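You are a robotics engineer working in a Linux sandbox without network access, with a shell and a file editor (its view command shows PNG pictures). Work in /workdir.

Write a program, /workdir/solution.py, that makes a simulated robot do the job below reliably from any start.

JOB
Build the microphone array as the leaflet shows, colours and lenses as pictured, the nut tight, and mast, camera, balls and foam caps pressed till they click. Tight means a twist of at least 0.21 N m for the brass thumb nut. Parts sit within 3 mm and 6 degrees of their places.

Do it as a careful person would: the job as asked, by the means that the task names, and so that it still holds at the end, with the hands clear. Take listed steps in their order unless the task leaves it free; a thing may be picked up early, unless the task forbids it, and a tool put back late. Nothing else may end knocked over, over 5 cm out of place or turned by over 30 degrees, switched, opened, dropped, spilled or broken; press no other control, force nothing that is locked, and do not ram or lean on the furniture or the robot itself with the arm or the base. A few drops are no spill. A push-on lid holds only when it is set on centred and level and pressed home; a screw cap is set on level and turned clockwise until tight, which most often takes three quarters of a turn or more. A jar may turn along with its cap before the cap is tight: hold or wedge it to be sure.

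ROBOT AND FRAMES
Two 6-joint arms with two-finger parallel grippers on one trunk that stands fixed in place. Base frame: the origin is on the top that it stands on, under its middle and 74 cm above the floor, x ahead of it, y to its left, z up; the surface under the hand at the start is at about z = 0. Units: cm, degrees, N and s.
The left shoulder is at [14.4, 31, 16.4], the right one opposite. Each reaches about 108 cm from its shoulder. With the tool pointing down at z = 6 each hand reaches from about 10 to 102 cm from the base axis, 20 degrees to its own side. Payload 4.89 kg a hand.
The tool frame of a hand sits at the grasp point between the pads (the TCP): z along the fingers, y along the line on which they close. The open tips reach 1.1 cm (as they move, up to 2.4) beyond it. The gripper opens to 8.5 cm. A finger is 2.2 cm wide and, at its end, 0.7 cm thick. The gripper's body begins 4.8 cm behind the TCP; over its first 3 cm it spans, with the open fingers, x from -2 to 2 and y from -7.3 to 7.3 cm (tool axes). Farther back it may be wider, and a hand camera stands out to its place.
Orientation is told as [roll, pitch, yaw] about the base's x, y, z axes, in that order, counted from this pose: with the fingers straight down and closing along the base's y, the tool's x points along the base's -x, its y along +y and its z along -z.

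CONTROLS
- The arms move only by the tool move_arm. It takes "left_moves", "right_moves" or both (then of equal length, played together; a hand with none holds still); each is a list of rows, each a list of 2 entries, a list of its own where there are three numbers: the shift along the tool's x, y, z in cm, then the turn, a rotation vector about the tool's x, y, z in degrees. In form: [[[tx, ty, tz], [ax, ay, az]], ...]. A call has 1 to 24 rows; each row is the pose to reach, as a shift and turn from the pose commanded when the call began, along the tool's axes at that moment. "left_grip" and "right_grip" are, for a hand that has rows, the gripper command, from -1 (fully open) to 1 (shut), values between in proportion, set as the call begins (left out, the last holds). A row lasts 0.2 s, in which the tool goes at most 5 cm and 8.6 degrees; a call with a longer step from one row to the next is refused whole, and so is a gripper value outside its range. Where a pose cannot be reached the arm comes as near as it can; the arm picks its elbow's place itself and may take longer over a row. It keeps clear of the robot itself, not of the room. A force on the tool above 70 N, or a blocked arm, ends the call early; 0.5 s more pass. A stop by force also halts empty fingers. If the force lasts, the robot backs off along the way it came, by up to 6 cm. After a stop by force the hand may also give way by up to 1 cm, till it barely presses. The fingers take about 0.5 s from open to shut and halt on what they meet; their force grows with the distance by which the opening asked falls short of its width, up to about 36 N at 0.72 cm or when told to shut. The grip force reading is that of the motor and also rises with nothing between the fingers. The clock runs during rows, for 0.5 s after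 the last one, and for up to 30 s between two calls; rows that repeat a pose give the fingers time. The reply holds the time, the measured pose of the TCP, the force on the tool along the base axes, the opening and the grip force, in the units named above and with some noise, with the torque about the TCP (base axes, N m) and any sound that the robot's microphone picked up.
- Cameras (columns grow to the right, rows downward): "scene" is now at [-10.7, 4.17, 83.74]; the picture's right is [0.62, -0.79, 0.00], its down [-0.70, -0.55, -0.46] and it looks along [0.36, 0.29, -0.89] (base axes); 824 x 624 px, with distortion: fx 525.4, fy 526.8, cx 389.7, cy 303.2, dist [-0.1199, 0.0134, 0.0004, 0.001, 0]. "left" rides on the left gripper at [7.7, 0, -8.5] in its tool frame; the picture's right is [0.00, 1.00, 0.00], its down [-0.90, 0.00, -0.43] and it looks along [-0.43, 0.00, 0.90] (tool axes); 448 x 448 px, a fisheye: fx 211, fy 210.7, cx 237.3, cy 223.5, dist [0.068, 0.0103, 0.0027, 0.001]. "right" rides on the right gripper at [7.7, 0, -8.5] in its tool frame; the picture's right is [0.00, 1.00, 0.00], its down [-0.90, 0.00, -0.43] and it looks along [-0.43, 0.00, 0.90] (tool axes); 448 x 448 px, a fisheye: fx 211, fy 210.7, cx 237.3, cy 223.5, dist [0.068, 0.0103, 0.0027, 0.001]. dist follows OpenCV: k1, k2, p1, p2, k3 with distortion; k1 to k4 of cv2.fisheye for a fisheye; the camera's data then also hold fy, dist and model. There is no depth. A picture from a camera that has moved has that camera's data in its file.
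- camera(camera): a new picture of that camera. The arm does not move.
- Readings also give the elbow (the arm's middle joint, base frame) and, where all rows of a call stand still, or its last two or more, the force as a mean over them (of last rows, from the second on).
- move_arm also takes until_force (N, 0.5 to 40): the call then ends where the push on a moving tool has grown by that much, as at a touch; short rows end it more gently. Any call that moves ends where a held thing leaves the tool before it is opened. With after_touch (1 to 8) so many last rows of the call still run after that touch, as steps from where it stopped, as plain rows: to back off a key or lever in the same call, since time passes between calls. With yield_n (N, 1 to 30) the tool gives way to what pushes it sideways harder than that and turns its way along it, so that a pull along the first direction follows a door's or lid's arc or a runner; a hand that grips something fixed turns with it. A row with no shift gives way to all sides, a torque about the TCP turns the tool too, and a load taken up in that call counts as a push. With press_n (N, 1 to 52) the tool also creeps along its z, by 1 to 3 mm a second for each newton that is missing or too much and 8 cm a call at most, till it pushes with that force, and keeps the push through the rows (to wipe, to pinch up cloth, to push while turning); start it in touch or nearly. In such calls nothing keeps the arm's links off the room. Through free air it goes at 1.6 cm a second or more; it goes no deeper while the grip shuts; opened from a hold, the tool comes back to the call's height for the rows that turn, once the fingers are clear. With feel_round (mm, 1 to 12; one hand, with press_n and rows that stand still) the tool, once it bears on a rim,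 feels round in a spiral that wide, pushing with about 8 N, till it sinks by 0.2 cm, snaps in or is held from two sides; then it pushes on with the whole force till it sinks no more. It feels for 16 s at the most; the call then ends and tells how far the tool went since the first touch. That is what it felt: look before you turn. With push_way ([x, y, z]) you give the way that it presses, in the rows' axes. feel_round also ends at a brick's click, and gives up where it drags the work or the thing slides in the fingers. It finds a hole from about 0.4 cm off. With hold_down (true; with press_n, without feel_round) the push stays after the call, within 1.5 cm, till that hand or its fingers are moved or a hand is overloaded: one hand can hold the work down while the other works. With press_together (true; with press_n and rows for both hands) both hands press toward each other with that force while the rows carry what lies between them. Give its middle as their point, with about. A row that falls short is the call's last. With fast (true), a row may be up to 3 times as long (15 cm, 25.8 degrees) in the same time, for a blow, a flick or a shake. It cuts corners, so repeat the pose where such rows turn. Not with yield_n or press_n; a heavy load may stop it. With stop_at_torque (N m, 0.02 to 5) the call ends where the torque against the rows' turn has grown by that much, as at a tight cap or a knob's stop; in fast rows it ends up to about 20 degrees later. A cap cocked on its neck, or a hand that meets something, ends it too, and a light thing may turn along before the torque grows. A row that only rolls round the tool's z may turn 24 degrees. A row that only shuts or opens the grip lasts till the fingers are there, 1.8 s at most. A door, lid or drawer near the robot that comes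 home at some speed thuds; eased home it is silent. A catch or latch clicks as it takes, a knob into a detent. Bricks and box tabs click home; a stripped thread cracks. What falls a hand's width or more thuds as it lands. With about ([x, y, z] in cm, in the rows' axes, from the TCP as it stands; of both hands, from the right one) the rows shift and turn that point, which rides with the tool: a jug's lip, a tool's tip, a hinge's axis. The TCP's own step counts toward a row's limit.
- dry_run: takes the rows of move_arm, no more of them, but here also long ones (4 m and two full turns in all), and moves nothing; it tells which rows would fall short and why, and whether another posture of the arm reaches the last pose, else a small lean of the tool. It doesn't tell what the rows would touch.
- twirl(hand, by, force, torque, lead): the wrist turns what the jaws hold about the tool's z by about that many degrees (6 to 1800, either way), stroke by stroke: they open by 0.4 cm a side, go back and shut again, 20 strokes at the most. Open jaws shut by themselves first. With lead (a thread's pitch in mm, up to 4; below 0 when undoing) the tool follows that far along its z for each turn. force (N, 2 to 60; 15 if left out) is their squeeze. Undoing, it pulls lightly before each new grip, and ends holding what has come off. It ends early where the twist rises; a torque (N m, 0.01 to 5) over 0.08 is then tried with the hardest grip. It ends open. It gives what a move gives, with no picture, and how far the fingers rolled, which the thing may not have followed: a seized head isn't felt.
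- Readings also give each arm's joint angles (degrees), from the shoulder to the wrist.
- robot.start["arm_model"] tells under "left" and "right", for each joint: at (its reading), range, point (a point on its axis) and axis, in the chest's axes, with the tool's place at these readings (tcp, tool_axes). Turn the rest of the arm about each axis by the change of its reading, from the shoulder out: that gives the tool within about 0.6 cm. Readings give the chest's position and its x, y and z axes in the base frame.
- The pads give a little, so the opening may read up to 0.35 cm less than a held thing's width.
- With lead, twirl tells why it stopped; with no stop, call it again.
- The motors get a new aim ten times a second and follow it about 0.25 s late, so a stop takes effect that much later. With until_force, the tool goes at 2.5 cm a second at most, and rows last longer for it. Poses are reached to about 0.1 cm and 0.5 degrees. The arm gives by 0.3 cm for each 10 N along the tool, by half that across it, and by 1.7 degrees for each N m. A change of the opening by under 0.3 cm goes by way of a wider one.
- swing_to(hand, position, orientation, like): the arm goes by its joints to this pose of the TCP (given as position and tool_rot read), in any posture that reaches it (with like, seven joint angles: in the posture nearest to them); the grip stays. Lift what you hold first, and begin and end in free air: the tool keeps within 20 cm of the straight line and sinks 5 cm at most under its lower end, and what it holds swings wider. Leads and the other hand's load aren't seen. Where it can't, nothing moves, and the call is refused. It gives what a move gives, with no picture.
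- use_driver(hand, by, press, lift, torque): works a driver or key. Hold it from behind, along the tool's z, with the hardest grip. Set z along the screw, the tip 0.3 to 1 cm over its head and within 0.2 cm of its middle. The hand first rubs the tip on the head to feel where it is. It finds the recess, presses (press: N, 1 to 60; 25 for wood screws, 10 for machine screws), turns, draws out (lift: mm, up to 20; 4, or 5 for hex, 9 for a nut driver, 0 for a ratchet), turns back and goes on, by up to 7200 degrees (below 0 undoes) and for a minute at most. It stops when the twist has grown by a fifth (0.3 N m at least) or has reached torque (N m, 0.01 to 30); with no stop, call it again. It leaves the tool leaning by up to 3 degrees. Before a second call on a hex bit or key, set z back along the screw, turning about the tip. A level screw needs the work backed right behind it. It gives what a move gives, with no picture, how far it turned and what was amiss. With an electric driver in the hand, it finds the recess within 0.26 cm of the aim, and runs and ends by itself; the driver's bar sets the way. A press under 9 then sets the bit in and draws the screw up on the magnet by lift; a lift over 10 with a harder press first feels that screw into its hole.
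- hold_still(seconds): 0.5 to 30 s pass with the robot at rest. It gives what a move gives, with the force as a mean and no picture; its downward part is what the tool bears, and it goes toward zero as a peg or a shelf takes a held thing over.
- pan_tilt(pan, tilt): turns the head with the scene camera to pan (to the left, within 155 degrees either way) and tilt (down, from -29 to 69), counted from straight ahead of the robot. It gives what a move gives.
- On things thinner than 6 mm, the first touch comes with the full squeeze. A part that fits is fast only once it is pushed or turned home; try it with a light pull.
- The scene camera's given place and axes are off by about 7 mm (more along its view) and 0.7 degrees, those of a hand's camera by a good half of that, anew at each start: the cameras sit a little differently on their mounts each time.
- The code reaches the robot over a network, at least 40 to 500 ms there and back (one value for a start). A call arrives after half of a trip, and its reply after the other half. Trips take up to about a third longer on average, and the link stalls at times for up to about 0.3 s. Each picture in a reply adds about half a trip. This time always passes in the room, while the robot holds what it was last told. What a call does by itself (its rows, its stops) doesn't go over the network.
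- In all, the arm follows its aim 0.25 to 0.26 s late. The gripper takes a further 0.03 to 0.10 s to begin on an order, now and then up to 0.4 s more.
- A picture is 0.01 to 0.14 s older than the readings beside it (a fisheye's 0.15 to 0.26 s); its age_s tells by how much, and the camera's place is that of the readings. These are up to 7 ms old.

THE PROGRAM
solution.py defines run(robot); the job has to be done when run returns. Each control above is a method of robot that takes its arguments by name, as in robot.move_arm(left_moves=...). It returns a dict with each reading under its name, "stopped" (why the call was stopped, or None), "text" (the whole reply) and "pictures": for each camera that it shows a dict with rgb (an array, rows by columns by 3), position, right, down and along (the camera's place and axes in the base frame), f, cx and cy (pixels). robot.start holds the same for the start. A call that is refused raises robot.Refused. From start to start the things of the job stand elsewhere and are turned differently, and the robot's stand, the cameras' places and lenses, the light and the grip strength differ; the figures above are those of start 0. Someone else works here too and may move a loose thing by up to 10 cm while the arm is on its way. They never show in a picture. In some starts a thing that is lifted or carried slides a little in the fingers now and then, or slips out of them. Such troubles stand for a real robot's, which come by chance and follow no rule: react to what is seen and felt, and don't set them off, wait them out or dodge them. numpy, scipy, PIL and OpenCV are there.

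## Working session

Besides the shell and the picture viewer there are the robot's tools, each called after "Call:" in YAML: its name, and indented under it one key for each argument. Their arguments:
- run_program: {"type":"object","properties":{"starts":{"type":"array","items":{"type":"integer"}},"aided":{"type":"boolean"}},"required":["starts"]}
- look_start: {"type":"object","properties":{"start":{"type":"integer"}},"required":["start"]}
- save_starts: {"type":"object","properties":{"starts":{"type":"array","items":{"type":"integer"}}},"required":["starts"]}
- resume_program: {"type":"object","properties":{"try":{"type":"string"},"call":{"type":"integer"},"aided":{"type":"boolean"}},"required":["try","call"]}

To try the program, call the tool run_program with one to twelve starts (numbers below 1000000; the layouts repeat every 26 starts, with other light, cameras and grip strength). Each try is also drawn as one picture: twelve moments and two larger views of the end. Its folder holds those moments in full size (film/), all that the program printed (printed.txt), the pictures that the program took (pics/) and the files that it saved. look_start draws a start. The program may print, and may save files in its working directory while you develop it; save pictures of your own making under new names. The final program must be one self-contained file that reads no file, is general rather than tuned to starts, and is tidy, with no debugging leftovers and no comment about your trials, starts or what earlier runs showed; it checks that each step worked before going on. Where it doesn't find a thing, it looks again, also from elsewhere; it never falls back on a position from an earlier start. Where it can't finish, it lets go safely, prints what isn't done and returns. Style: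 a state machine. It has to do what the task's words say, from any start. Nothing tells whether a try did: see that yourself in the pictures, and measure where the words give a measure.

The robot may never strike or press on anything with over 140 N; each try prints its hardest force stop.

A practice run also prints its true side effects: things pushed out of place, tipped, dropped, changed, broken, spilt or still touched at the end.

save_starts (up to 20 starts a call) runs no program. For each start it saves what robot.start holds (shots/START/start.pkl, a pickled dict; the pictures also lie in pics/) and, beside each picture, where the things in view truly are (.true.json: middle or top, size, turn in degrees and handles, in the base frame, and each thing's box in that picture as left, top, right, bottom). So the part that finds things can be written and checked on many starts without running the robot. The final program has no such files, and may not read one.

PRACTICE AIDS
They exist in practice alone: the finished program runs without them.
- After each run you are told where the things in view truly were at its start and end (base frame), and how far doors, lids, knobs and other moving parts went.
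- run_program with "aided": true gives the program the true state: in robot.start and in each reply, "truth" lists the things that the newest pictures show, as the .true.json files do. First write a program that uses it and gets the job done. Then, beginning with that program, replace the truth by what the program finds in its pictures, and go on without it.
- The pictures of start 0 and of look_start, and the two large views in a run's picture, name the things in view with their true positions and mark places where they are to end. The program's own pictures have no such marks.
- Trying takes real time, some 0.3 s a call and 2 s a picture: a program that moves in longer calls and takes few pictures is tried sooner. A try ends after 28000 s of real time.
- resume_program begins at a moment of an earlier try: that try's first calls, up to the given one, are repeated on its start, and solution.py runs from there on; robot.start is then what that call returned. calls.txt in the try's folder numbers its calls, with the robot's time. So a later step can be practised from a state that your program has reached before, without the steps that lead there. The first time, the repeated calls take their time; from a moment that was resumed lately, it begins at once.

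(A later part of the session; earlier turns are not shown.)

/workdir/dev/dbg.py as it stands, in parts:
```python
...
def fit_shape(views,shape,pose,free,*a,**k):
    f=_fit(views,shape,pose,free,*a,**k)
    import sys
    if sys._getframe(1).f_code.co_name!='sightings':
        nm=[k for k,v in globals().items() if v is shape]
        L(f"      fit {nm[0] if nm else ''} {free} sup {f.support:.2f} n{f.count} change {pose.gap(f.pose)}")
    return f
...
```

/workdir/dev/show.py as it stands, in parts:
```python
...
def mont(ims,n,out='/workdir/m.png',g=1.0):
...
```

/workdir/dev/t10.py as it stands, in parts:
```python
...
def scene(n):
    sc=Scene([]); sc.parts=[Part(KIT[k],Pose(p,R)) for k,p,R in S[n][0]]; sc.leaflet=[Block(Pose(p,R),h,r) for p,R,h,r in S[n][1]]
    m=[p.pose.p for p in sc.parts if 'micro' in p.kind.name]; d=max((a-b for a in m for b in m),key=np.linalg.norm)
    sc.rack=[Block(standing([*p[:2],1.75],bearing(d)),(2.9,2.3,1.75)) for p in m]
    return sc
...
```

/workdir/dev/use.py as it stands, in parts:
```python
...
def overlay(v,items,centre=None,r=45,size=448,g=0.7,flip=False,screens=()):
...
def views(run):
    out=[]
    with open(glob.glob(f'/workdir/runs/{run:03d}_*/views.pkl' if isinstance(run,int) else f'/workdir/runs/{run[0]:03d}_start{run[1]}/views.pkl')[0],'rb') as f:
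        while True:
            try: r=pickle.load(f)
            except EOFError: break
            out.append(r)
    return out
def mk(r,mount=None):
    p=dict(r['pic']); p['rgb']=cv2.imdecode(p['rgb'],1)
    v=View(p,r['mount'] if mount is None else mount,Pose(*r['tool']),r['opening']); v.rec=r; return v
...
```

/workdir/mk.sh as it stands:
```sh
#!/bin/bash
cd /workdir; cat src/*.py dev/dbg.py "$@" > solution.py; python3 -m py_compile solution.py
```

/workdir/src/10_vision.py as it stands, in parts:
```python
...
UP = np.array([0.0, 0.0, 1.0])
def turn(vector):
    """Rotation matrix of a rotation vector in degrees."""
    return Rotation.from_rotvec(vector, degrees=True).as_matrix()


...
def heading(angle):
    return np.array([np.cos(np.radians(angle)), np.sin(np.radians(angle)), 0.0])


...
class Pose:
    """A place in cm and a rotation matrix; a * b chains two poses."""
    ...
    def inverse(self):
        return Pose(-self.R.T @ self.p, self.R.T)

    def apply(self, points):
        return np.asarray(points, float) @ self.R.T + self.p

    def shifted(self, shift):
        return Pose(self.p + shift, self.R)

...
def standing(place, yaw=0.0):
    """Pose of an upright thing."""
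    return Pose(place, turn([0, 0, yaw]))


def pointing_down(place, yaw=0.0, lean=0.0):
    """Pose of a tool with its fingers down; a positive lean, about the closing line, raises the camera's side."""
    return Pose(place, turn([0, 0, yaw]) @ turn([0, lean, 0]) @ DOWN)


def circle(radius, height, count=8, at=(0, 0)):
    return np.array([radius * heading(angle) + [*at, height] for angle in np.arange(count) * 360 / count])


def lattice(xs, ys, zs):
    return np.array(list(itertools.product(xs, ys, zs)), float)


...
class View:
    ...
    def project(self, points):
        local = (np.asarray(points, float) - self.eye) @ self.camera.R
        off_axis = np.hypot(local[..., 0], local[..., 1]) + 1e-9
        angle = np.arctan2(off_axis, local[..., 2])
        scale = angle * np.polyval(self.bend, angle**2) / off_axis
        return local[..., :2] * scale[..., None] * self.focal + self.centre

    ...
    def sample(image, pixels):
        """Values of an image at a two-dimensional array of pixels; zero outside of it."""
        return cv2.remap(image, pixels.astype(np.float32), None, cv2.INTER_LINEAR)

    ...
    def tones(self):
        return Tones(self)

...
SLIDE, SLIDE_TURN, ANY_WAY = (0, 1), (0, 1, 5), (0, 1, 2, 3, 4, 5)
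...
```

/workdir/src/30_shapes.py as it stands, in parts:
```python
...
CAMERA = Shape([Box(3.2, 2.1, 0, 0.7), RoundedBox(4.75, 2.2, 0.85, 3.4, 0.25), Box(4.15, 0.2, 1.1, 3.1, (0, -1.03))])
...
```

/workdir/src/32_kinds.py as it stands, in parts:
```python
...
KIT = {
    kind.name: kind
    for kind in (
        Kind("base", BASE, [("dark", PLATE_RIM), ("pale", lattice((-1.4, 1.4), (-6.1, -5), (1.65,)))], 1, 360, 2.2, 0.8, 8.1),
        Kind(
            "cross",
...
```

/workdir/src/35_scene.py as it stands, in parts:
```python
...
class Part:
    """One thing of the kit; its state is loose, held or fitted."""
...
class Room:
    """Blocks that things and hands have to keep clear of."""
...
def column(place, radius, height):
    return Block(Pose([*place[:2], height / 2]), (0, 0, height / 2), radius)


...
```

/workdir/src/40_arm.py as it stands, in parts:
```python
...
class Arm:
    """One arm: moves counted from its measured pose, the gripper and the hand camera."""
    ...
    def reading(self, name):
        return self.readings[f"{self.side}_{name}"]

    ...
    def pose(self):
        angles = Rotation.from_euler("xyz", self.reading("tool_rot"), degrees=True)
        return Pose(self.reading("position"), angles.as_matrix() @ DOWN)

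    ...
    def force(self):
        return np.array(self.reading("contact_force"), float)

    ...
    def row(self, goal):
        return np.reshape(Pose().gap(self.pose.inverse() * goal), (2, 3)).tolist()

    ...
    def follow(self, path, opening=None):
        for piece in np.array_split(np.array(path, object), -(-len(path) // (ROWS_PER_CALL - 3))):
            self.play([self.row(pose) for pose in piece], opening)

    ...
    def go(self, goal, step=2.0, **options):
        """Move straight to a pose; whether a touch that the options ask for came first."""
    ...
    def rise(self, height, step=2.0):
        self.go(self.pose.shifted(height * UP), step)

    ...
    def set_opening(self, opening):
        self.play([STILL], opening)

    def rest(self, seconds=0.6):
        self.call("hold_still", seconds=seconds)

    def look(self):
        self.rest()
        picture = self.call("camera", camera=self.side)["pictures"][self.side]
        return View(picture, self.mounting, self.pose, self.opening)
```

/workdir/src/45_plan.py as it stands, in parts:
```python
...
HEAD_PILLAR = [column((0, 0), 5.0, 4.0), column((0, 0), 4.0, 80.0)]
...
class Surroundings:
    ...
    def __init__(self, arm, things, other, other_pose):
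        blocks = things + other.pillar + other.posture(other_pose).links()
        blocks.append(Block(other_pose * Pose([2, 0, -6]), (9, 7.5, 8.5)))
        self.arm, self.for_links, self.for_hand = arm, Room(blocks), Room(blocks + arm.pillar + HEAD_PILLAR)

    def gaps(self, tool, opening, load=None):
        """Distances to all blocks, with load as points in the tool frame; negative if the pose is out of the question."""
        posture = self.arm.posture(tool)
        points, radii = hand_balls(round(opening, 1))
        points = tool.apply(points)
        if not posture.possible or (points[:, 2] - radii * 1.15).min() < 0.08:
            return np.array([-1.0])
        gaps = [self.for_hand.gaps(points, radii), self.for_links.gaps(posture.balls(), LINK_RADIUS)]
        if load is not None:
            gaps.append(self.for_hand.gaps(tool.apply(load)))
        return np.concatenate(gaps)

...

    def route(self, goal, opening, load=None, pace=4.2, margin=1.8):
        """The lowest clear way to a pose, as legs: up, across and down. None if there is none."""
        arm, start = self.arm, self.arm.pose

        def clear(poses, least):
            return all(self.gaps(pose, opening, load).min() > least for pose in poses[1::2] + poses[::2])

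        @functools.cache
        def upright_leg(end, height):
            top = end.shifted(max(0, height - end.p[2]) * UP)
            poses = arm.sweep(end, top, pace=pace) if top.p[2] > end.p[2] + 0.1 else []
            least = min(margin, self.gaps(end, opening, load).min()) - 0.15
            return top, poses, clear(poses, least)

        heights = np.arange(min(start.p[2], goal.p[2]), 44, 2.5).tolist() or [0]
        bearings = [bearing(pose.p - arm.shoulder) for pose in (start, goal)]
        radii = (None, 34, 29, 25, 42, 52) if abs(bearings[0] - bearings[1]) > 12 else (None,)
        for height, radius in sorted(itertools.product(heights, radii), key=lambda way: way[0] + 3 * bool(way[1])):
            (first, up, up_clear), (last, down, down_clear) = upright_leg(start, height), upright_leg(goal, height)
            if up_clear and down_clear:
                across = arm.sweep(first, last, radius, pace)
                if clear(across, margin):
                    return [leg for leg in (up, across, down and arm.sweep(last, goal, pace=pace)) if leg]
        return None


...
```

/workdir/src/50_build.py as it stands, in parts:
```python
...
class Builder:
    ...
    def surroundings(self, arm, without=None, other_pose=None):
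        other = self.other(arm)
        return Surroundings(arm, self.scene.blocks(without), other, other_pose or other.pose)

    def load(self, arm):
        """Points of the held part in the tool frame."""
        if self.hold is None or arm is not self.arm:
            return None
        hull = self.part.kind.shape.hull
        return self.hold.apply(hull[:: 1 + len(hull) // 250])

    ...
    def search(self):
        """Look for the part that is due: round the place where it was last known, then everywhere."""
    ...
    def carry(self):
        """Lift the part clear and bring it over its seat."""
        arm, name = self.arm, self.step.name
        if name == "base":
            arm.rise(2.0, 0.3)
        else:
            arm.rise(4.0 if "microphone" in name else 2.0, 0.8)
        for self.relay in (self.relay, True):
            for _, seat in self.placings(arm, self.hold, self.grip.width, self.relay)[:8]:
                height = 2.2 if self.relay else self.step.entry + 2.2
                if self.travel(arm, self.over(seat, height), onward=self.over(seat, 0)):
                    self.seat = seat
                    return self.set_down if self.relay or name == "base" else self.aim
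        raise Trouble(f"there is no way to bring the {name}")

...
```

```bash
cd /workdir && cut -c1-260 runs/007_start0/printed.txt | head -30; tail -20 runs/007_start0/solution.py | cut -c1-250; head -8 runs/010_start0/printed.txt | cut -c1-250;  cat dev/e6.py
```

```text
[-159.5, -19.1, 0.0, 105.1, 85.8, 89.7, -39.7]
above t 27.4 [25.42, 34.79, 20.89] [-0.4, 0.0, 18.9] F [0.3, 0.8, 0.7] M [-0.01, 0.0, 0.0] w 4.71 0.0 stop None ['right hand out of reach, approached as far as the arm can: row 5 (row 5: the arm would meet the other arm; short by 0.8 cm and 0.0 degrees)']
down t 33.5 [25.52, 34.78, 4.95] [0.0, 0.0, 19.0] F [-0.6, 0.0, 2.8] M [0.05, 0.02, -0.01] w 4.71 0.0 stop None []
grip t 36.1 [25.74, 34.55, 4.9] [-0.2, -0.3, 18.9] F [2.2, -8.3, 3.3] M [-0.13, 0.0, -0.04] w 0.99 35.9 stop None []
lift t 40.1 [25.57, 34.69, 5.35] [-0.8, 0.0, 18.9] F [0.9, -2.5, -13.1] M [-0.42, -0.1, -0.02] w 0.99 35.7 stop None []
lift t 42.9 [25.53, 35.01, 13.34] [0.8, -0.4, 19.0] F [-0.2, 1.3, -0.5] M [0.0, 0.0, 0.02] w 0.03 28.5 stop stopped in row 5 (right hand): the held thing left the tool; the commanded pose is now the measured one ['stopped in row 5 (right hand): the held thing 
there t 49.8 [50.02, -14.06, 13.83] [0.0, 0.1, 0.1] F [0.5, 0.3, -0.7] M [0.01, 0.0, 0.01] w 0.03 28.7 stop None []
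set t 54.1 [50.1, -13.99, 2.83] [-0.1, 0.0, 0.0] F [0.6, -0.4, -0.2] M [0.03, 0.01, -0.02] w 0.03 28.9 stop None []
    Y=lambda y:rpy2R([0,0,y])
    for p,y in (([34,70,24],0),([30,75,16],-40),([28,64,22],-90),([28,70,18],0),([20,76,22],90),([10,84,22],160)):
        L.goto(p,Y(y)); snap(L,'cal')
    L.goto([-5,80,35],Y(120)); L.goto([-22,67,35],Y(120)); print(L.last['left_joint angles'])
    A.goto([30,15,25],Y(19)); A.goto([24.4,39.7,20],Y(19),grip=-0.1); A.say('above'); snap(A,'base')
    A.goto([24.4,39.7,8]); snap(A,'base')
    A.goto([24.4,39.7,3.8],step=1,until_force=8); A.say('down'); snap(A,'base')
    A.grip(1); A.say('grip'); snap(A,'base')
    A.goto([24.4,39.7,5],step=0.5); A.last=robot.hold_still(seconds=1); A.say('lift');  snap(A,'base')
    A.goto([24.4,39.7,14],step=2); A.say('lift');  snap(A,'base')
    A.goto([26,-2,14],Y(0),step=3); A.goto([50,-14,14],step=3); A.say('there'); snap(A,'base')
    A.goto([50,-14,4.5],step=2); A.goto([50,-14,3],step=0.3,until_force=5); A.say('set')
    A.grip(-0.1); A.goto([50,-14,16],step=2); A.grip(-1)
    for y in (0,90,180,45,-60):
        for d,z in ((7.7,9),(0,8)):
            A.goto(np.array([50,-14,z])+d*np.array([np.cos(np.radians(y)),np.sin(np.radians(y)),0]),Y(y)); snap(A,'based')
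        A.goto([50,-14,12])
    for y in (0,90):
        R=rpy2R([0,-35,y]); cam=np.array([50,-14,3])-19*R@np.array([-0.43,0,0.903]); A.goto(cam-R@np.array([7.7,0,-8.5]),R); snap(A,'based')
    A.goto([45,-14,25],Y(0))
seen [38.38 70.41  0.  ] yaw -79.71 tilt 0.00 0.7040816326530612 view 0
[1] at grasp t 124.8 [38.39, 70.42, 3.23] [0.0, 0.1, 10.1] F [-0.4, -0.1, 0.4] M [-0.01, 0.0, -0.01] w 6.45 0.0 []
[1] gripped t 126.2 [38.39, 70.42, 3.25] [0.0, 0.0, 10.6] F [0.1, 0.9, 0.0] M [-0.01, -0.02, 0.06] w 4.78 35.5 []
hold [ 0.07 -0.03  3.25] 0.9236641221374046 view 1
[2] lifted t 129.1 [38.37, 70.4, 7.24] [0.0, 0.0, 10.6] F [0.2, -0.3, -0.5] M [0.01, -0.03, -0.03] w 4.78 35.8 []
hold2 [ 0.05  0.01 -0.02  0.13 -0.67  0.  ] 0.7218045112781954 view 2
base [ 49.89 -14.02   0.  ] yaw -89.80 tilt 0.00 0.7058823529411765
[5] above t 149.0 [44.41, -14.1, 5.95] [-0.3, 0.0, 0.2] F [-0.3, 0.3, 0.0] M [0.01, 0.02, 0.01] w 4.78 35.9 ['taken']
def run(robot):
    L,R=arms(robot)
    R.go(pointing_down([35,-45,45],0))
    for p,y in (([-5,85,45],120),([25,75,30],40),([38,70,22],10)): L.go(pointing_down(p,y))
    cam=standing([38.3,70.4,0],-81)
    hold=pick(L,CAMERA,cam,4.8,1.1,9,SLIDE_TURN,90)
    over(L,[33,45],0,24); over(L,[36,5],0,24); over(L,[50,-14],0,14)
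    v=L.look(); f=fit_shape([v],BASE,standing([50,-14,0],-90),SLIDE_TURN,0.6,3,screens=[(CAMERA,L.pose*hold)]); base=f.pose; print('base',ps(base),f.support)
    probe(L,base*standing([*SHOE,1.65]),hold,1.1,25); truth(L,'camera','base')
    release(L,4.8); truth(L,'camera','base')
    over(L,[36,5],0,24); over(L,[33,45],0,24)
    for p,b,y in zip(([15.7,1.7,0],[37.4,8.4,0],[9.6,1.7,0]),POSTS,(90,90,180)):
        if p[0]<12:
            print(robot.dry_run(right_moves=[R.row(pointing_down([9.6,1.7,20],170)),R.row(pointing_down([9.6,1.7,3.3],170))])['text']); break
        hold=pick(R,BALL,standing(p),1.9,1.0,y)
        over(R,[50,-14],90,16)
        v=R.look(); f=fit_shape([v],BASE,base,SLIDE_TURN,0.6,3,screens=[(BALL,R.pose*hold)]); base=f.pose; print('base',ps(base),f.support)
        seat=standing(base.apply([*b[0],b[1]])); seat=Pose(seat.p,(R.pose*hold).R)
        probe(R,seat,hold,1.0,25); truth(R,'ball')
        release(R,1.9); truth(R,'ball')
```

```bash
cd /workdir && cat > dev/e16.py <<'EOF'
def run(robot):
    rd=dict(robot.start); R=Arm(robot,'right',rd)
    print(rd['left_joint angles'])
    def st(tag):
        R.rest(1.0); print(tag,R.pose.p,'F',R.force,'M',R.reading('moment'),R.opening)
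    try:
        R.rise(5,0.5); st('lift')
        for i in range(16):
            R.rise(0.4,0.2); st('up')
            if abs(R.force[2]+20.7)>2.5 or np.linalg.norm(R.force[:2])>2.5: break
        R.look(); robot.camera(camera='scene')
        R.rise(-1.5,0.2); st('back')
        R.go(R.pose.shifted(np.array([2.5,-0.5,0])),0.3); st('out')
        for i in range(5):
            R.rise(1.5,0.3); st('up')
    except Trouble as e: print(e); st('end')
EOF
./mk.sh dev/e16.py
```

```text
(no output)
```

Call:
resume_program:
  try: "023_start0"
  call: 136
  aided: true

```text
start 0: the program ran to its end; ended at 195 s after 21 calls; force stops 0; side effects: array base is still touched; picture: runs/025_start0/film.png
truly, at the start (base frame, cm): array base middle [24.4, 39.7, 3.4], turned -71.0 degrees; white cross middle [26.6, 60.1, 0.4], turned 0.0 degrees; rubber mount middle [24.9, 24.9, 0.9], turned -94.0 degrees; red pencil microphone middle [31.7, 15.1, 3.7], turned -94.0 degrees; rubber mount middle [14.1, 19.1, 0.9], turned -76.0 degrees; yellow pencil microphone middle [32.4, 25.5, 3.7], turned -94.0 degrees; rubber mount middle [25.5, 17.6, 0.9], turned -100.0 degrees; green pencil microphone middle [31.3, 9.9, 3.7], turned -94.0 degrees; rubber mount middle [24.4, 9.4, 0.9], turned -83.0 degrees; blue pencil microphone middle [32.0, 20.3, 3.7], turned -94.0 degrees; square mast middle [21.1, 75.5, 5.3], turned -101.0 degrees; brass thumb nut middle [16.0, 74.3, 0.8], turned -106.0 degrees; stereo camera middle [38.3, 70.4, 1.7], turned -81.0 degrees; round foam cap middle [8.8, 28.8, 1.9], turned -72.0 degrees; round foam cap middle [15.4, 24.5, 1.9], turned -73.0 degrees; round foam cap middle [6.6, 22.5, 1.9], turned -65.0 degrees
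truly, at the end (base frame, cm): array base middle [26.7, 39.4, 13.8], turned -72.0 degrees; white cross middle [26.6, 60.1, 0.4], turned 0.0 degrees; rubber mount middle [24.9, 24.9, 0.9], turned -94.0 degrees; red pencil microphone middle [31.7, 15.1, 3.7], turned -94.0 degrees; rubber mount middle [14.1, 19.1, 0.9], turned -76.0 degrees; yellow pencil microphone middle [32.4, 25.5, 3.7], turned -94.0 degrees; rubber mount middle [25.5, 17.6, 0.9], turned -100.0 degrees; green pencil microphone middle [31.3, 9.9, 3.7], turned -94.0 degrees; rubber mount middle [24.4, 9.4, 0.9], turned -83.0 degrees; blue pencil microphone middle [32.0, 20.3, 3.7], turned -94.0 degrees; square mast middle [21.1, 75.5, 5.3], turned -101.0 degrees; brass thumb nut middle [16.0, 74.3, 0.8], turned -106.0 degrees; stereo camera middle [38.3, 70.4, 1.7], turned -81.0 degrees; round foam cap middle [8.8, 28.8, 1.9], turned -72.0 degrees; round foam cap middle [15.4, 24.5, 1.9], turned -73.0 degrees; round foam cap middle [6.6, 22.5, 1.9], turned -65.0 degrees
[57.3, -5.4, 0.0, 46.6, 41.2, 89.9, 2.4]
lift [26.86 40.45  7.57] F [  2.9   3.2 -23.6] M [0.24, -0.89, -0.34] 8.2
up [26.79 40.48  7.99] F [  1.8   3.6 -22.4] M [0.3, -0.87, -0.39] 8.2
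back [26.65 40.4   6.54] F [  0.3  -0.5 -21.4] M [0.2, -0.43, 0.02] 8.15
out [29.14 39.91  6.57] F [ -0.2   0.4 -20.4] M [0.26, -0.46, 0.0] 8.15
up [29.18 39.94  8.07] F [ -0.3  -0.5 -20.7] M [0.21, -0.44, -0.01] 8.15
up [29.11 39.93  9.56] F [ -0.1   0.7 -20.7] M [0.2, -0.44, 0.04] 8.15
up [29.11 39.95 11.09] F [  0.1   0.1 -19.5] M [0.2, -0.44, -0.01] 8.15
up [29.18 39.88 12.51] F [  0.5  -0.4 -20.3] M [0.23, -0.45, -0.03] 8.15
up [29.12 39.9  14.07] F [ -0.2  -0.2 -20.2] M [0.22, -0.43, -0.02] 8.15
```

```bash
cd /workdir && ls runs/025_start0/pics; python3 -c "
from dev.use import *
import glob
a=cv2.imread(glob.glob('runs/025_start0/pics/*scene.png')[0])[...,::-1]
b=cv2.imread(glob.glob('runs/025_start0/pics/*right.png')[0])[...,::-1]
a=cv2.resize(a[150:450,120:480],None,fx=2.4,fy=2.4,interpolation=cv2.INTER_CUBIC); b=cv2.resize(b,(720,720),interpolation=cv2.INTER_CUBIC)
cv2.imwrite('m.png',(255*(np.hstack([a,b])/255.)**0.7).astype(np.uint8)[...,::-1])
"
```

```text
161_right.json
161_right.png
168_right.json
168_right.png
169_scene.json
169_scene.png
```

View /workdir/m.png

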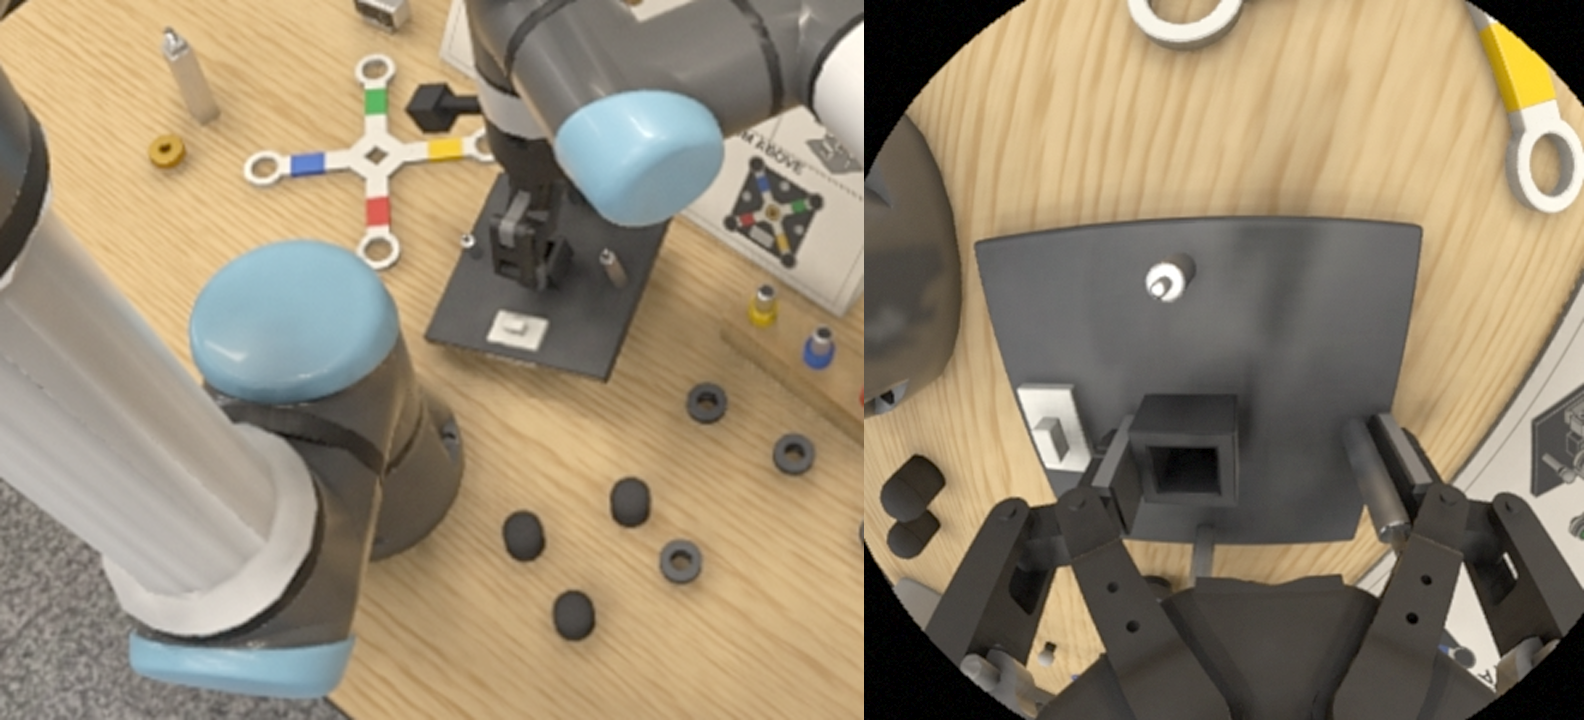

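```bash
cd /workdir && sed -n 100,125p runs/023_start0/calls.txt | tr '\n' ';'; cat > dev/e16.py <<'EOF'
import re
def run(robot):
    rd=dict(robot.start); R=Arm(robot,'right',rd)
    print(rd['left_joint angles'],R.pose.p)
    R.set_opening(0)
    first=True
    for z in (4,6,8,11,16,21,25):
        out=[]
        for a in (-110,-90,-60,-30,0,15,33,50):
            def at(r):
                P=pointing_down(np.array([6,42,z])+r*heading(a),a,0)
                P=Pose(P.p,turn(80*heading(a+90))@P.R); P.p=P.p-2.45*P.R[:,2]; return P
            rows=[R.row(at(18).shifted(10*UP))]+[R.row(at(r)) for r in np.arange(15,4.9,-0.5)]
            try: t=robot.dry_run(right_moves=rows)['text']
            except Exception as e: t=str(e)
            if first: print(at(10).R[:,2],t[:400]); first=False
            m=re.search(r'row (\d+)',t)
            out.append('%5.1f'%(15-0.5*(int(m.group(1))-2)) if m else '  -  ')
        print(z,*out)
EOF
./mk.sh dev/e16.py
```

```text
100 115.5 s hold_still;101 115.5 s camera;102 115.6 s dry_run;103 117.4 s move_arm;104 118.5 s hold_still;105 118.6 s camera;106 118.7 s dry_run;107 122.3 s move_arm;108 123.4 s hold_still;109 123.5 s camera;110 123.6 s dry_run;111 126.2 s move_arm;112 127.3 s hold_still;113 127.3 s camera;114 127.5 s dry_run;115 130.4 s move_arm;116 133.2 s move_arm;117 134.3 s hold_still;118 134.4 s camera;119 134.5 s dry_run;120 137.4 s move_arm;121 138.6 s hold_still;122 138.7 s camera;123 146.7 s dry_run;124 148.1 s move_arm;125 149.2 s hold_still;
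```

Call:
resume_program:
  try: "023_start0"
  call: 100

```text
start 0: the program ran to its end; ended at 118 s after 57 calls; force stops 0; side effects: none; picture: runs/026_start0/film.png
truly, at the start (base frame, cm): array base middle [24.4, 39.7, 3.4], turned -71.0 degrees; white cross middle [26.6, 60.1, 0.4], turned 0.0 degrees; rubber mount middle [24.9, 24.9, 0.9], turned -94.0 degrees; red pencil microphone middle [31.7, 15.1, 3.7], turned -94.0 degrees; rubber mount middle [14.1, 19.1, 0.9], turned -76.0 degrees; yellow pencil microphone middle [32.4, 25.5, 3.7], turned -94.0 degrees; rubber mount middle [25.5, 17.6, 0.9], turned -100.0 degrees; green pencil microphone middle [31.3, 9.9, 3.7], turned -94.0 degrees; rubber mount middle [24.4, 9.4, 0.9], turned -83.0 degrees; blue pencil microphone middle [32.0, 20.3, 3.7], turned -94.0 degrees; square mast middle [21.1, 75.5, 5.3], turned -101.0 degrees; brass thumb nut middle [16.0, 74.3, 0.8], turned -106.0 degrees; stereo camera middle [38.3, 70.4, 1.7], turned -81.0 degrees; round foam cap middle [8.8, 28.8, 1.9], turned -72.0 degrees; round foam cap middle [15.4, 24.5, 1.9], turned -73.0 degrees; round foam cap middle [6.6, 22.5, 1.9], turned -65.0 degrees
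truly, at the end (base frame, cm): array base middle [24.4, 39.7, 3.4], turned -71.0 degrees; white cross middle [26.6, 60.1, 0.4], turned 0.0 degrees; rubber mount middle [24.9, 24.9, 0.9], turned -94.0 degrees; red pencil microphone middle [31.7, 15.1, 3.7], turned -94.0 degrees; rubber mount middle [14.1, 19.1, 0.9], turned -76.0 degrees; yellow pencil microphone middle [32.4, 25.5, 3.7], turned -94.0 degrees; rubber mount middle [25.5, 17.6, 0.9], turned -100.0 degrees; green pencil microphone middle [31.3, 9.9, 3.7], turned -94.0 degrees; rubber mount middle [24.4, 9.4, 0.9], turned -83.0 degrees; blue pencil microphone middle [32.0, 20.3, 3.7], turned -94.0 degrees; square mast middle [21.1, 75.5, 5.3], turned -101.0 degrees; brass thumb nut middle [16.0, 74.3, 0.8], turned -106.0 degrees; stereo camera middle [38.3, 70.4, 1.7], turned -81.0 degrees; round foam cap middle [8.8, 28.8, 1.9], turned -72.0 degrees; round foam cap middle [15.4, 24.5, 1.9], turned -73.0 degrees; round foam cap middle [6.6, 22.5, 1.9], turned -65.0 degrees
[57.3, -5.4, 0.0, 46.6, 41.2, 89.9, 2.4] [21.99  3.91 21.99]
[ 0.34  0.93 -0.17] right hand would fall short: row 1, 2, 3, 4, 5, 6, 7, 8, 9, 10, 11, 12, 13, 14, 15, 16, 17, 18, 19, 20, 21, 22 (row 1: the arm would meet the robot's body; short by 6.1 cm and 30.0 degrees; no clear posture reaches the last pose from here)
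4  15.5  15.5  10.0   9.0  15.5  15.5  15.5  15.5
6  15.5  15.0  10.0   9.0  15.5  15.5  15.5  15.5
8  15.5  15.0   9.5   9.0  15.5  15.5  15.5  15.5
11  15.5  15.0   7.5   7.0  15.5  15.5  15.5  15.5
16  15.5  15.0   8.0   7.5  15.5  15.5  15.5  15.5
21  15.5   8.5   7.0   6.0  15.5  15.5  15.5  15.5
25  15.5   6.0   5.0   -    15.5  15.5  15.5  15.5
```

```bash
cd /workdir && python3 - <<'EOF'
import re
def sub(f,a,b,n=1):
    s=open(f).read(); assert s.count(a)>=1,(f,a); open(f,'w').write(s.replace(a,b,n))
sub('src/45_plan.py','''        self.arm, self.for_links, self.for_hand = arm, Room(blocks), Room(blocks + arm.pillar + HEAD_PILLAR)
''','''        self.arm, self.for_links, self.for_hand = arm, Room(blocks), Room(blocks + arm.pillar + HEAD_PILLAR)
        self.for_load = Room(blocks + HEAD_PILLAR + [column(a.shoulder, 9.7, 22.5) for a in (arm, other)])
''')
sub('src/45_plan.py','gaps.append(self.for_hand.gaps(tool.apply(load)))','gaps.append(self.for_load.gaps(tool.apply(load)))')
sub('src/45_plan.py','''    def route(self''','''    def way_up(self, height, opening, load):
        """Poses that rise by a height and edge away from whatever is near."""
        path = [self.arm.pose]
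        for _ in range(int(height / 0.4)):
            onward = [path[-1].shifted(step) for step in (0.4 * UP, *circle(0.4, 0.4))]
            path.append(min(onward, key=lambda pose: np.exp(-np.minimum(self.gaps(pose, opening, load), 2.5) * 2).sum()))
        return path[1:]

    def route(self''')
sub('src/50_build.py','''            arm.rise(2.0, 0.3)
''','''            arm.rise(1.2, 0.3)
            arm.follow(self.surroundings(arm).way_up(4.0, arm.opening, self.load(arm)))
''')
EOF
./mk.sh
```

```text
(no output)
```

Call:
run_program:
  starts: [0]
  aided: true

```text
start 0: the program ran to its end; ended at 372 s after 273 calls; force stops 0; side effects: none; picture: runs/027_start0/film.png
truly, at the start (base frame, cm): array base middle [24.4, 39.7, 3.4], turned -71.0 degrees; white cross middle [26.6, 60.1, 0.4], turned 0.0 degrees; rubber mount middle [24.9, 24.9, 0.9], turned -94.0 degrees; red pencil microphone middle [31.7, 15.1, 3.7], turned -94.0 degrees; rubber mount middle [14.1, 19.1, 0.9], turned -76.0 degrees; yellow pencil microphone middle [32.4, 25.5, 3.7], turned -94.0 degrees; rubber mount middle [25.5, 17.6, 0.9], turned -100.0 degrees; green pencil microphone middle [31.3, 9.9, 3.7], turned -94.0 degrees; rubber mount middle [24.4, 9.4, 0.9], turned -83.0 degrees; blue pencil microphone middle [32.0, 20.3, 3.7], turned -94.0 degrees; square mast middle [21.1, 75.5, 5.3], turned -101.0 degrees; brass thumb nut middle [16.0, 74.3, 0.8], turned -106.0 degrees; stereo camera middle [38.3, 70.4, 1.7], turned -81.0 degrees; round foam cap middle [8.8, 28.8, 1.9], turned -72.0 degrees; round foam cap middle [15.4, 24.5, 1.9], turned -73.0 degrees; round foam cap middle [6.6, 22.5, 1.9], turned -65.0 degrees
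truly, at the end (base frame, cm): array base middle [53.2, -2.8, 3.4], turned -90.0 degrees; white cross middle [26.6, 60.1, 0.4], turned 0.0 degrees; rubber mount middle [24.9, 24.9, 0.9], turned -94.0 degrees; red pencil microphone middle [31.7, 15.1, 3.7], turned -94.0 degrees; rubber mount middle [14.1, 19.1, 0.9], turned -76.0 degrees; yellow pencil microphone middle [32.4, 25.5, 3.7], turned -94.0 degrees; rubber mount middle [25.5, 17.6, 0.9], turned -100.0 degrees; green pencil microphone middle [31.3, 9.9, 3.7], turned -94.0 degrees; rubber mount middle [24.4, 9.4, 0.9], turned -83.0 degrees; blue pencil microphone middle [32.0, 20.3, 3.7], turned -94.0 degrees; square mast middle [21.1, 75.5, 5.3], turned -101.0 degrees; brass thumb nut middle [16.0, 74.3, 0.8], turned -106.0 degrees; stereo camera middle [47.7, -2.9, 3.5], turned 90.0 degrees; round foam cap middle [8.8, 28.8, 1.9], turned -72.0 degrees; round foam cap middle [15.4, 24.5, 1.9], turned -73.0 degrees; round foam cap middle [6.6, 22.5, 1.9], turned -65.0 degrees
approach: there is no way to take the ball
Not done: ball, mast, cross, nut, mount, mount, mount, mount, red microphone, yellow microphone, green microphone, blue microphone, cap, cap, cap, cap
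```

```bash
cd /workdir && cat > lg.sh <<'EOF'
#!/bin/bash
# lg.sh run [from-pattern]
grep -v "^        c" /workdir/runs/$1*/log.txt | cut -c1-${2:-170}
EOF
chmod +x lg.sh; ./lg.sh 027 | tail -n +14; awk '/^carry \[base/,/^next_step \[base/' runs/027_start0/log.txt | cut -c9-170
```

```text
      view 27 true-believed [0.08 0.11 0.07] yaw -71.0 tilt 0
      fit BASE (0, 1, 5) sup 0.60 n488 change [ 0.04 -0.01  0.    0.    0.   -0.1 ]
carry [base] right t159.6 c102
set_down [base] right t181.6 c109
      view 28 true-believed [-0.01  0.06  0.07] yaw -90.0 tilt 0
      fit BASE (0, 1, 5) sup 0.73 n616 change [-0.12 -0.02  0.    0.    0.   -0.27]
next_step [base] right t193.9 c118
choose [camera] right t193.9 c118
approach [camera] left t198.5 c119
      grip [38.48 70.34  3.25] y9.4 t180.0 cost 0.45 open 6.28 relay False part [38.48 70.34  0.  ] y99.4 t0.0
sight [camera] left t204.5 c121
      view 29 true-believed [-0.19  0.06  0.  ] yaw -81.0 tilt 0
      fit CAMERA (0, 1, 5) sup 0.51 n135 change [0.8  0.23 0.   0.   0.   1.48]
take [camera] left t205.7 c123
      view 30 true-believed [-0.99 -0.17  0.  ] yaw -80.0 tilt 0
      fit CAMERA (0, 1, 5) sup 0.49 n87 change [ 0.33  0.16  0.    0.    0.   -5.13]
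carry [camera] left t216.0 c131
set_down [camera] left t225.4 c135
      view 31 true-believed [-0.29  1.39  0.  ] yaw -176.0 tilt 0
      fit CAMERA (0, 1, 5) sup 0.50 n135 change [-0.18  0.48  0.    0.    0.    8.01]
choose [camera] left t234.0 c141
approach [camera] right t244.0 c144
      grip [34.91 -3.79  3.25] y98.1 t180.0 cost 0.07 open 6.28 relay False part [34.91 -3.79  0.  ] y8.1 t0.0
sight [camera] right t248.3 c145
      view 32 true-believed [-0.11  0.91  0.  ] yaw -176.0 tilt 0
      fit CAMERA (0, 1, 5) sup 0.60 n197 change [-0.14  0.72  0.    0.    0.   -4.19]
take [camera] right t249.5 c147
      view 33 true-believed [-0.08  0.19  0.  ] yaw -176.0 tilt 0
      fit CAMERA (0, 1, 5) sup 0.74 n132 change [-0.07  0.19  0.    0.    0.   -0.62]
carry [camera] right t261.8 c157
aim [camera] right t266.9 c159
      view 34 true-believed [0.02 0.03 0.  ] yaw 90.0 tilt 0
      fit BASE (0, 1, 5) sup 0.49 n337 change [ 0.11 -0.07  0.    0.    0.   -0.11]
insert [camera] right t268.0 c161
release [camera] right t276.5 c167
      view 35 true-believed [-0.03  0.1   0.1 ] yaw 90.0 tilt 0
      fit CAMERA (0, 1) sup 0.85 n196 change [ 0.12 -0.04  0.    0.    0.    0.  ]
next_step [camera] right t281.2 c172
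choose [ball] right t281.2 c172
approach [ball] right t281.2 c172
      grip [15.68  1.71  3.44] y45.0 t180.0 cost 0.10 open 3.3 relay False part [15.68  1.71  0.  ] y-0.0 t0.0
sight [ball] right t286.1 c173
      view 36 true-believed [-6.08 -0.01 -0.05] yaw -91.0 tilt 0
      fit BALL (0, 1) sup 0.84 n73 change [ 0.   -0.05  0.    0.    0.    0.  ]
take [ball] right t287.2 c175
      view 37 true-believed [-6.08  0.03 -0.05] yaw -91.0 tilt 0
      fit BALL (0, 1) sup 0.92 n53 change [ 0.03 -0.03  0.    0.    0.    0.  ]
carry [ball] right t296.5 c183
aim [ball] right t303.1 c187
      view 38 true-believed [-43.69  -1.43  -6.05] yaw -91.0 tilt 0
      fit BASE (0, 1, 5) sup 0.65 n473 change [-0.15  0.04  0.    0.    0.    0.74]
insert [ball] right t304.2 c189
release [ball] right t312.5 c195
      view 39 true-believed [-43.51  -1.4   -3.25] yaw -91.0 tilt 0
      fit BALL (0, 1) sup 0.83 n72 change [0.03 0.02 0.   0.   0.   0.  ]
next_step [ball] right t317.1 c200
choose [ball] right t317.1 c200
approach [ball] right t317.1 c200
      grip [37.51  8.29  3.44] y-0.0 t180.0 cost 0.18 open 3.3 relay False part [37.51  8.29  0.  ] y-0.0 t0.0
sight [ball] right t321.4 c202
      view 40 true-believed [15.69 -5.09  3.25] yaw -77.0 tilt 0
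      fit BALL (0, 1) sup 0.69 n72 change [-0.08  0.05  0.    0.    0.    0.  ]
take [ball] right t322.5 c204
      view 41 true-believed [15.78 -5.14  3.25] yaw -77.0 tilt 0
      fit BALL (0, 1) sup 0.96 n55 change [-0.01 -0.1   0.    0.    0.    0.  ]
carry [ball] right t329.4 c210
aim [ball] right t335.0 c212
      view 42 true-believed [-0.02 12.03 -4.23] yaw -77.0 tilt 0
      fit BASE (0, 1, 5) sup 0.69 n439 change [ 0.05  0.    0.    0.    0.   -1.  ]
insert [ball] right t336.2 c214
release [ball] right t344.6 c220
      view 43 true-believed [ 0.07 12.1  -1.35] yaw -77.0 tilt 0
      fit BALL (0, 1) sup 0.76 n72 change [ 0.07 -0.03  0.    0.    0.    0.  ]
next_step [ball] right t349.0 c225
choose [ball] right t349.0 c225
approach [ball] right t349.0 c225
   !!! Trouble('there is no way to take the ball')
      cpu 18.8
recover [ball] right t349.0 c225
finish [ball] right t349.0 c225
ase] right t159.6 c102
c103 move {'right_moves': 6} t161.6 [26.63, 40.26, 3.09] [0.9, -0.3, -71.6] F [-0.8, -0.2, -20.1] w 8.12 35.7 
c104 move {'right_moves': 10} t164.3 [29.97, 40.33, 7.87] [0.2, -0.2, -71.6] F [-0.2, 0.1, -20.6] w 8.12 35.5 
c105 move {'right_moves': 4} t165.9 [29.99, 40.27, 12.52] [0.3, -0.2, -71.6] F [-0.4, -0.7, -20.4] w 8.12 35.1 
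c106 move {'right_moves': 21} t170.7 [24.15, 8.27, 12.33] [-0.1, -0.1, -73.5] F [-0.9, 0.1, -20.6] w 8.12 35.2 
c107 move {'right_moves': 20} t175.3 [29.28, -17.37, 12.47] [0.4, -0.8, -85.9] F [-0.9, 1.0, -21.4] w 8.12 35.6 
c108 move {'right_moves': 20} t179.8 [55.81, -2.58, 12.5] [0.4, -0.1, -89.9] F [-0.2, -0.4, -20.1] w 8.12 35.9 
c109 move {'right_moves': 6} t181.6 [55.79, -2.86, 4.98] [0.4, -0.1, -89.9] F [0.8, -0.1, -20.2] w 8.12 35.7 
 [base] right t181.6 c109
c110 move {'right_moves': 9} t184.0 [55.81, -2.9, 2.81] [-0.4, -0.5, -89.9] F [0.9, 0.1, -16.5] w 8.12 35.1 
c111 hold {'seconds': 0.6} t185.1 [55.81, -2.9, 2.81] [-0.4, -0.4, -90.0] F [-2.2, 0.1, -17.0] w 8.12 36.0 
c112 move {'right_moves': 5} t186.7 [55.81, -2.9, 2.83] [-0.4, -0.4, -90.0] F [-1.8, -0.6, -3.6] w 8.12 36.0 
c113 hold {'seconds': 0.6} t187.8 [55.82, -2.89, 2.84] [-0.5, -0.3, -90.0] F [-1.2, 0.6, -1.1] w 8.12 35.9 
c114 move {'right_moves': 1} t188.6 [55.82, -2.9, 2.83] [-0.5, -0.3, -90.0] F [0.4, 0.6, 1.1] w 8.12 36.1 
c115 move {'right_moves': 1, 'right_grip': -1.0} t190.4 [55.75, -2.92, 2.88] [-0.5, -0.3, -90.0] F [0.9, 1.8, 0.4] w 8.5 0.0 
c116 move {'right_moves': 9} t192.7 [55.72, -2.89, 9.28] [0.1, -0.4, -90.1] F [0.5, -0.6, -0.1] w 8.5 0.0 
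c117 hold {'seconds': 0.6} t193.9 [55.73, -2.88, 9.26] [0.1, -0.4, -90.1] F [-0.1, 0.8, 0.8] w 8.5 0.1 
ew 28 true-believed [-0.01  0.06  0.07] yaw -90.0 tilt 0
t BASE (0, 1, 5) sup 0.73 n616 change [-0.12 -0.02  0.    0.    0.   -0.27]
p [base] right t193.9 c118
```

```bash
cd /workdir && cat >> dev/use.py <<'EOF'
def parts(r): return [Part(KIT[k],Pose(p,R),s) for k,p,R,s in r['parts']]
def cur(r):
    p=parts(r)[r['part']]
    if r['hold']: p.pose=Pose(*r['tool'])*Pose(*r['hold'])
    return p
def zoom(run,idx,r=60,size=320,n=5,dots=True,g=0.7):
    V=views(run); ims=[]
    for i in idx:
        v=mk(V[i]); p=cur(V[i]); im=overlay(v,[(p.kind.shape,p.pose)] if dots else [],p.middle,r=r,size=size,g=g).copy()
        cv2.putText(im,f"{i} {V[i]['state']}",(2,16),0,0.55,(0,255,255),2); ims.append(im)
    mont(ims,n)
EOF
cat dev/show.py; python3 -c "
from dev.use import *
zoom(27,range(29,36),r=62,size=400,n=4,dots=False)"
```

```text
import sys; sys.path.insert(0,'/workdir')
from dev.lib import *
def mont(ims,n,out='/workdir/m.png',g=1.0):
    ims=[np.ascontiguousarray(i[:,:,::-1]) for i in ims]
    h=max(i.shape[0] for i in ims); w=max(i.shape[1] for i in ims)
    ims=[cv2.copyMakeBorder(i,0,h-i.shape[0],0,w-i.shape[1],cv2.BORDER_CONSTANT) for i in ims]
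    while len(ims)%n: ims.append(ims[0]*0)
    m=np.vstack([np.hstack(ims[i:i+n]) for i in range(0,len(ims),n)])
    if g!=1: m=(255*(m/255.)**g).astype(np.uint8)
    cv2.imwrite(out,m)
```

View /workdir/m.png

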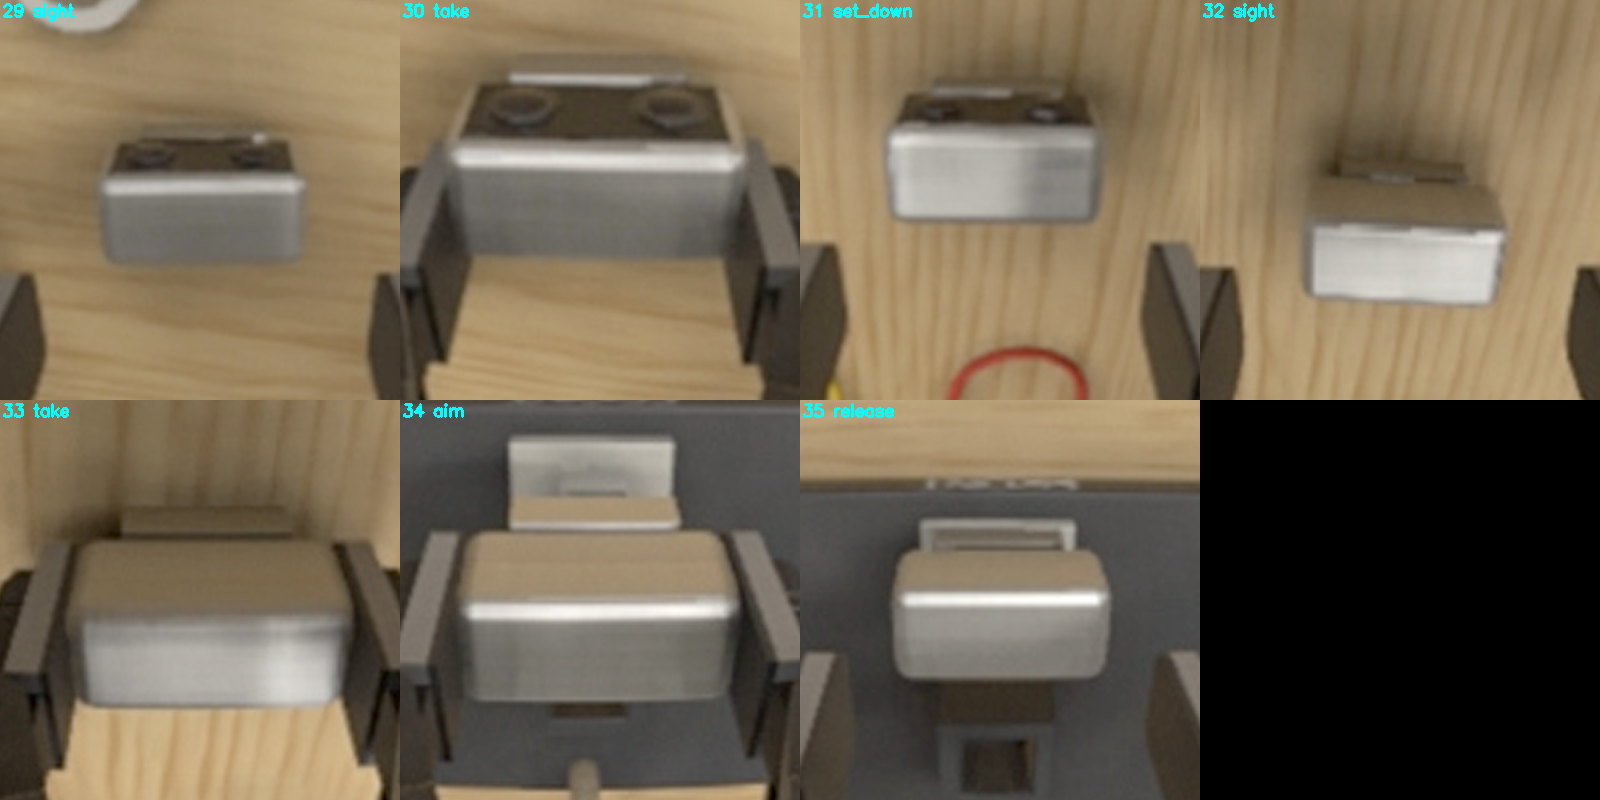

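```bash
cd /workdir && cat > dev/t13.py <<'EOF'
from dev.use import *
V=views(27)
for i in range(29,36):
    v=mk(V[i]); t=[t for t in V[i]['truth'] if 'stereo' in t['name']][0]
    P=standing(np.array(t['centre'])-[0,0,1.7],t['yaw'])
    out=[]
    for flip in (0,180):
        Q=P*standing((0,0,0),flip)
        for d in (0,0.3,-0.3):
            f=fit_shape([v],CAMERA,Q*Pose([0,d,0]),SLIDE_TURN,0.6,6); out.append('%.2f %s'%(f.support,(Q.inverse()*f.pose).p[:2]))
    side=np.sign(P.inverse().apply(v.eye)[1])
    ls=[]
    for d in (-0.3,0,0.3):
        face=P.apply(lattice(np.linspace(-1.7,1.7,15),(1.12*side+d,),(1.5,1.8,2.1,2.4,2.7)))
        l=v.sample(v.tones.light,v.project(face)[None]); ls.append('%.2f/%.2f'%(l.mean(),np.percentile(l,30)))
    print(i,side,ls,' | '.join(out))
EOF
python3 -m dev.t13; python3 -c "
from dev.use import *
V=views(27)
mont([raw(V[i],i,520) for i in (0,1,2)],3,g=0.8)"
```

```text
29 -1.0 ['-1.02/-1.19', '-1.17/-1.22', '-0.69/-1.15'] 0.76 [ 0.01 -0.05] | 0.76 [ 0.01 -0.05] | 0.75 [ 0.01 -0.05] | 0.63 [-0.05  0.02] | 0.64 [0.21 0.06] | 0.52 [ 0.02 -0.98]
30 -1.0 ['-0.94/-1.20', '-1.24/-1.30', '-0.98/-1.28'] 0.69 [ 0.07 -0.05] | 0.69 [ 0.07 -0.05] | 0.69 [ 0.07 -0.05] | 0.71 [0.11 0.02] | 0.70 [0.11 0.02] | 0.75 [-0.09  0.03]
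31 -1.0 ['-0.93/-1.21', '-1.25/-1.32', '-0.80/-1.24'] 0.72 [-0.03  0.08] | 0.72 [-0.03  0.08] | 0.71 [-0.03  0.08] | 0.74 [ 0.25 -0.09] | 0.74 [ 0.25 -0.09] | 0.73 [ 0.25 -0.09]
32 1.0 ['-0.50/-0.55', '-0.59/-0.63', '-0.71/-0.71'] 0.73 [0.04 0.16] | 0.73 [0.04 0.17] | 0.73 [0.04 0.16] | 0.52 [-0.06  0.  ] | 0.53 [-0.06  0.  ] | 0.53 [-0.06  0.01]
33 1.0 ['-0.51/-0.53', '-0.54/-0.55', '-0.68/-0.64'] 0.86 [-0.   -0.01] | 0.75 [-0.47  0.  ] | 0.66 [ 0.58 -0.01] | 0.75 [0.   0.02] | 0.74 [0.   0.02] | 0.74 [0.   0.02]
34 1.0 ['-0.16/-0.21', '-0.20/-0.21', '-0.23/-0.22'] 0.73 [-0.18  0.08] | 0.73 [-0.18  0.08] | 0.73 [-0.18  0.08] | 0.69 [ 0.07 -0.08] | 0.69 [ 0.07 -0.08] | 0.69 [ 0.07 -0.08]
35 1.0 ['-0.19/-0.26', '-0.29/-0.31', '-0.40/-0.46'] 0.85 [-0.13 -0.08] | 0.87 [-0.13 -0.08] | 0.87 [-0.13 -0.08] | 0.82 [0.13 0.09] | 0.82 [0.13 0.09] | 0.82 [0.13 0.09]
```

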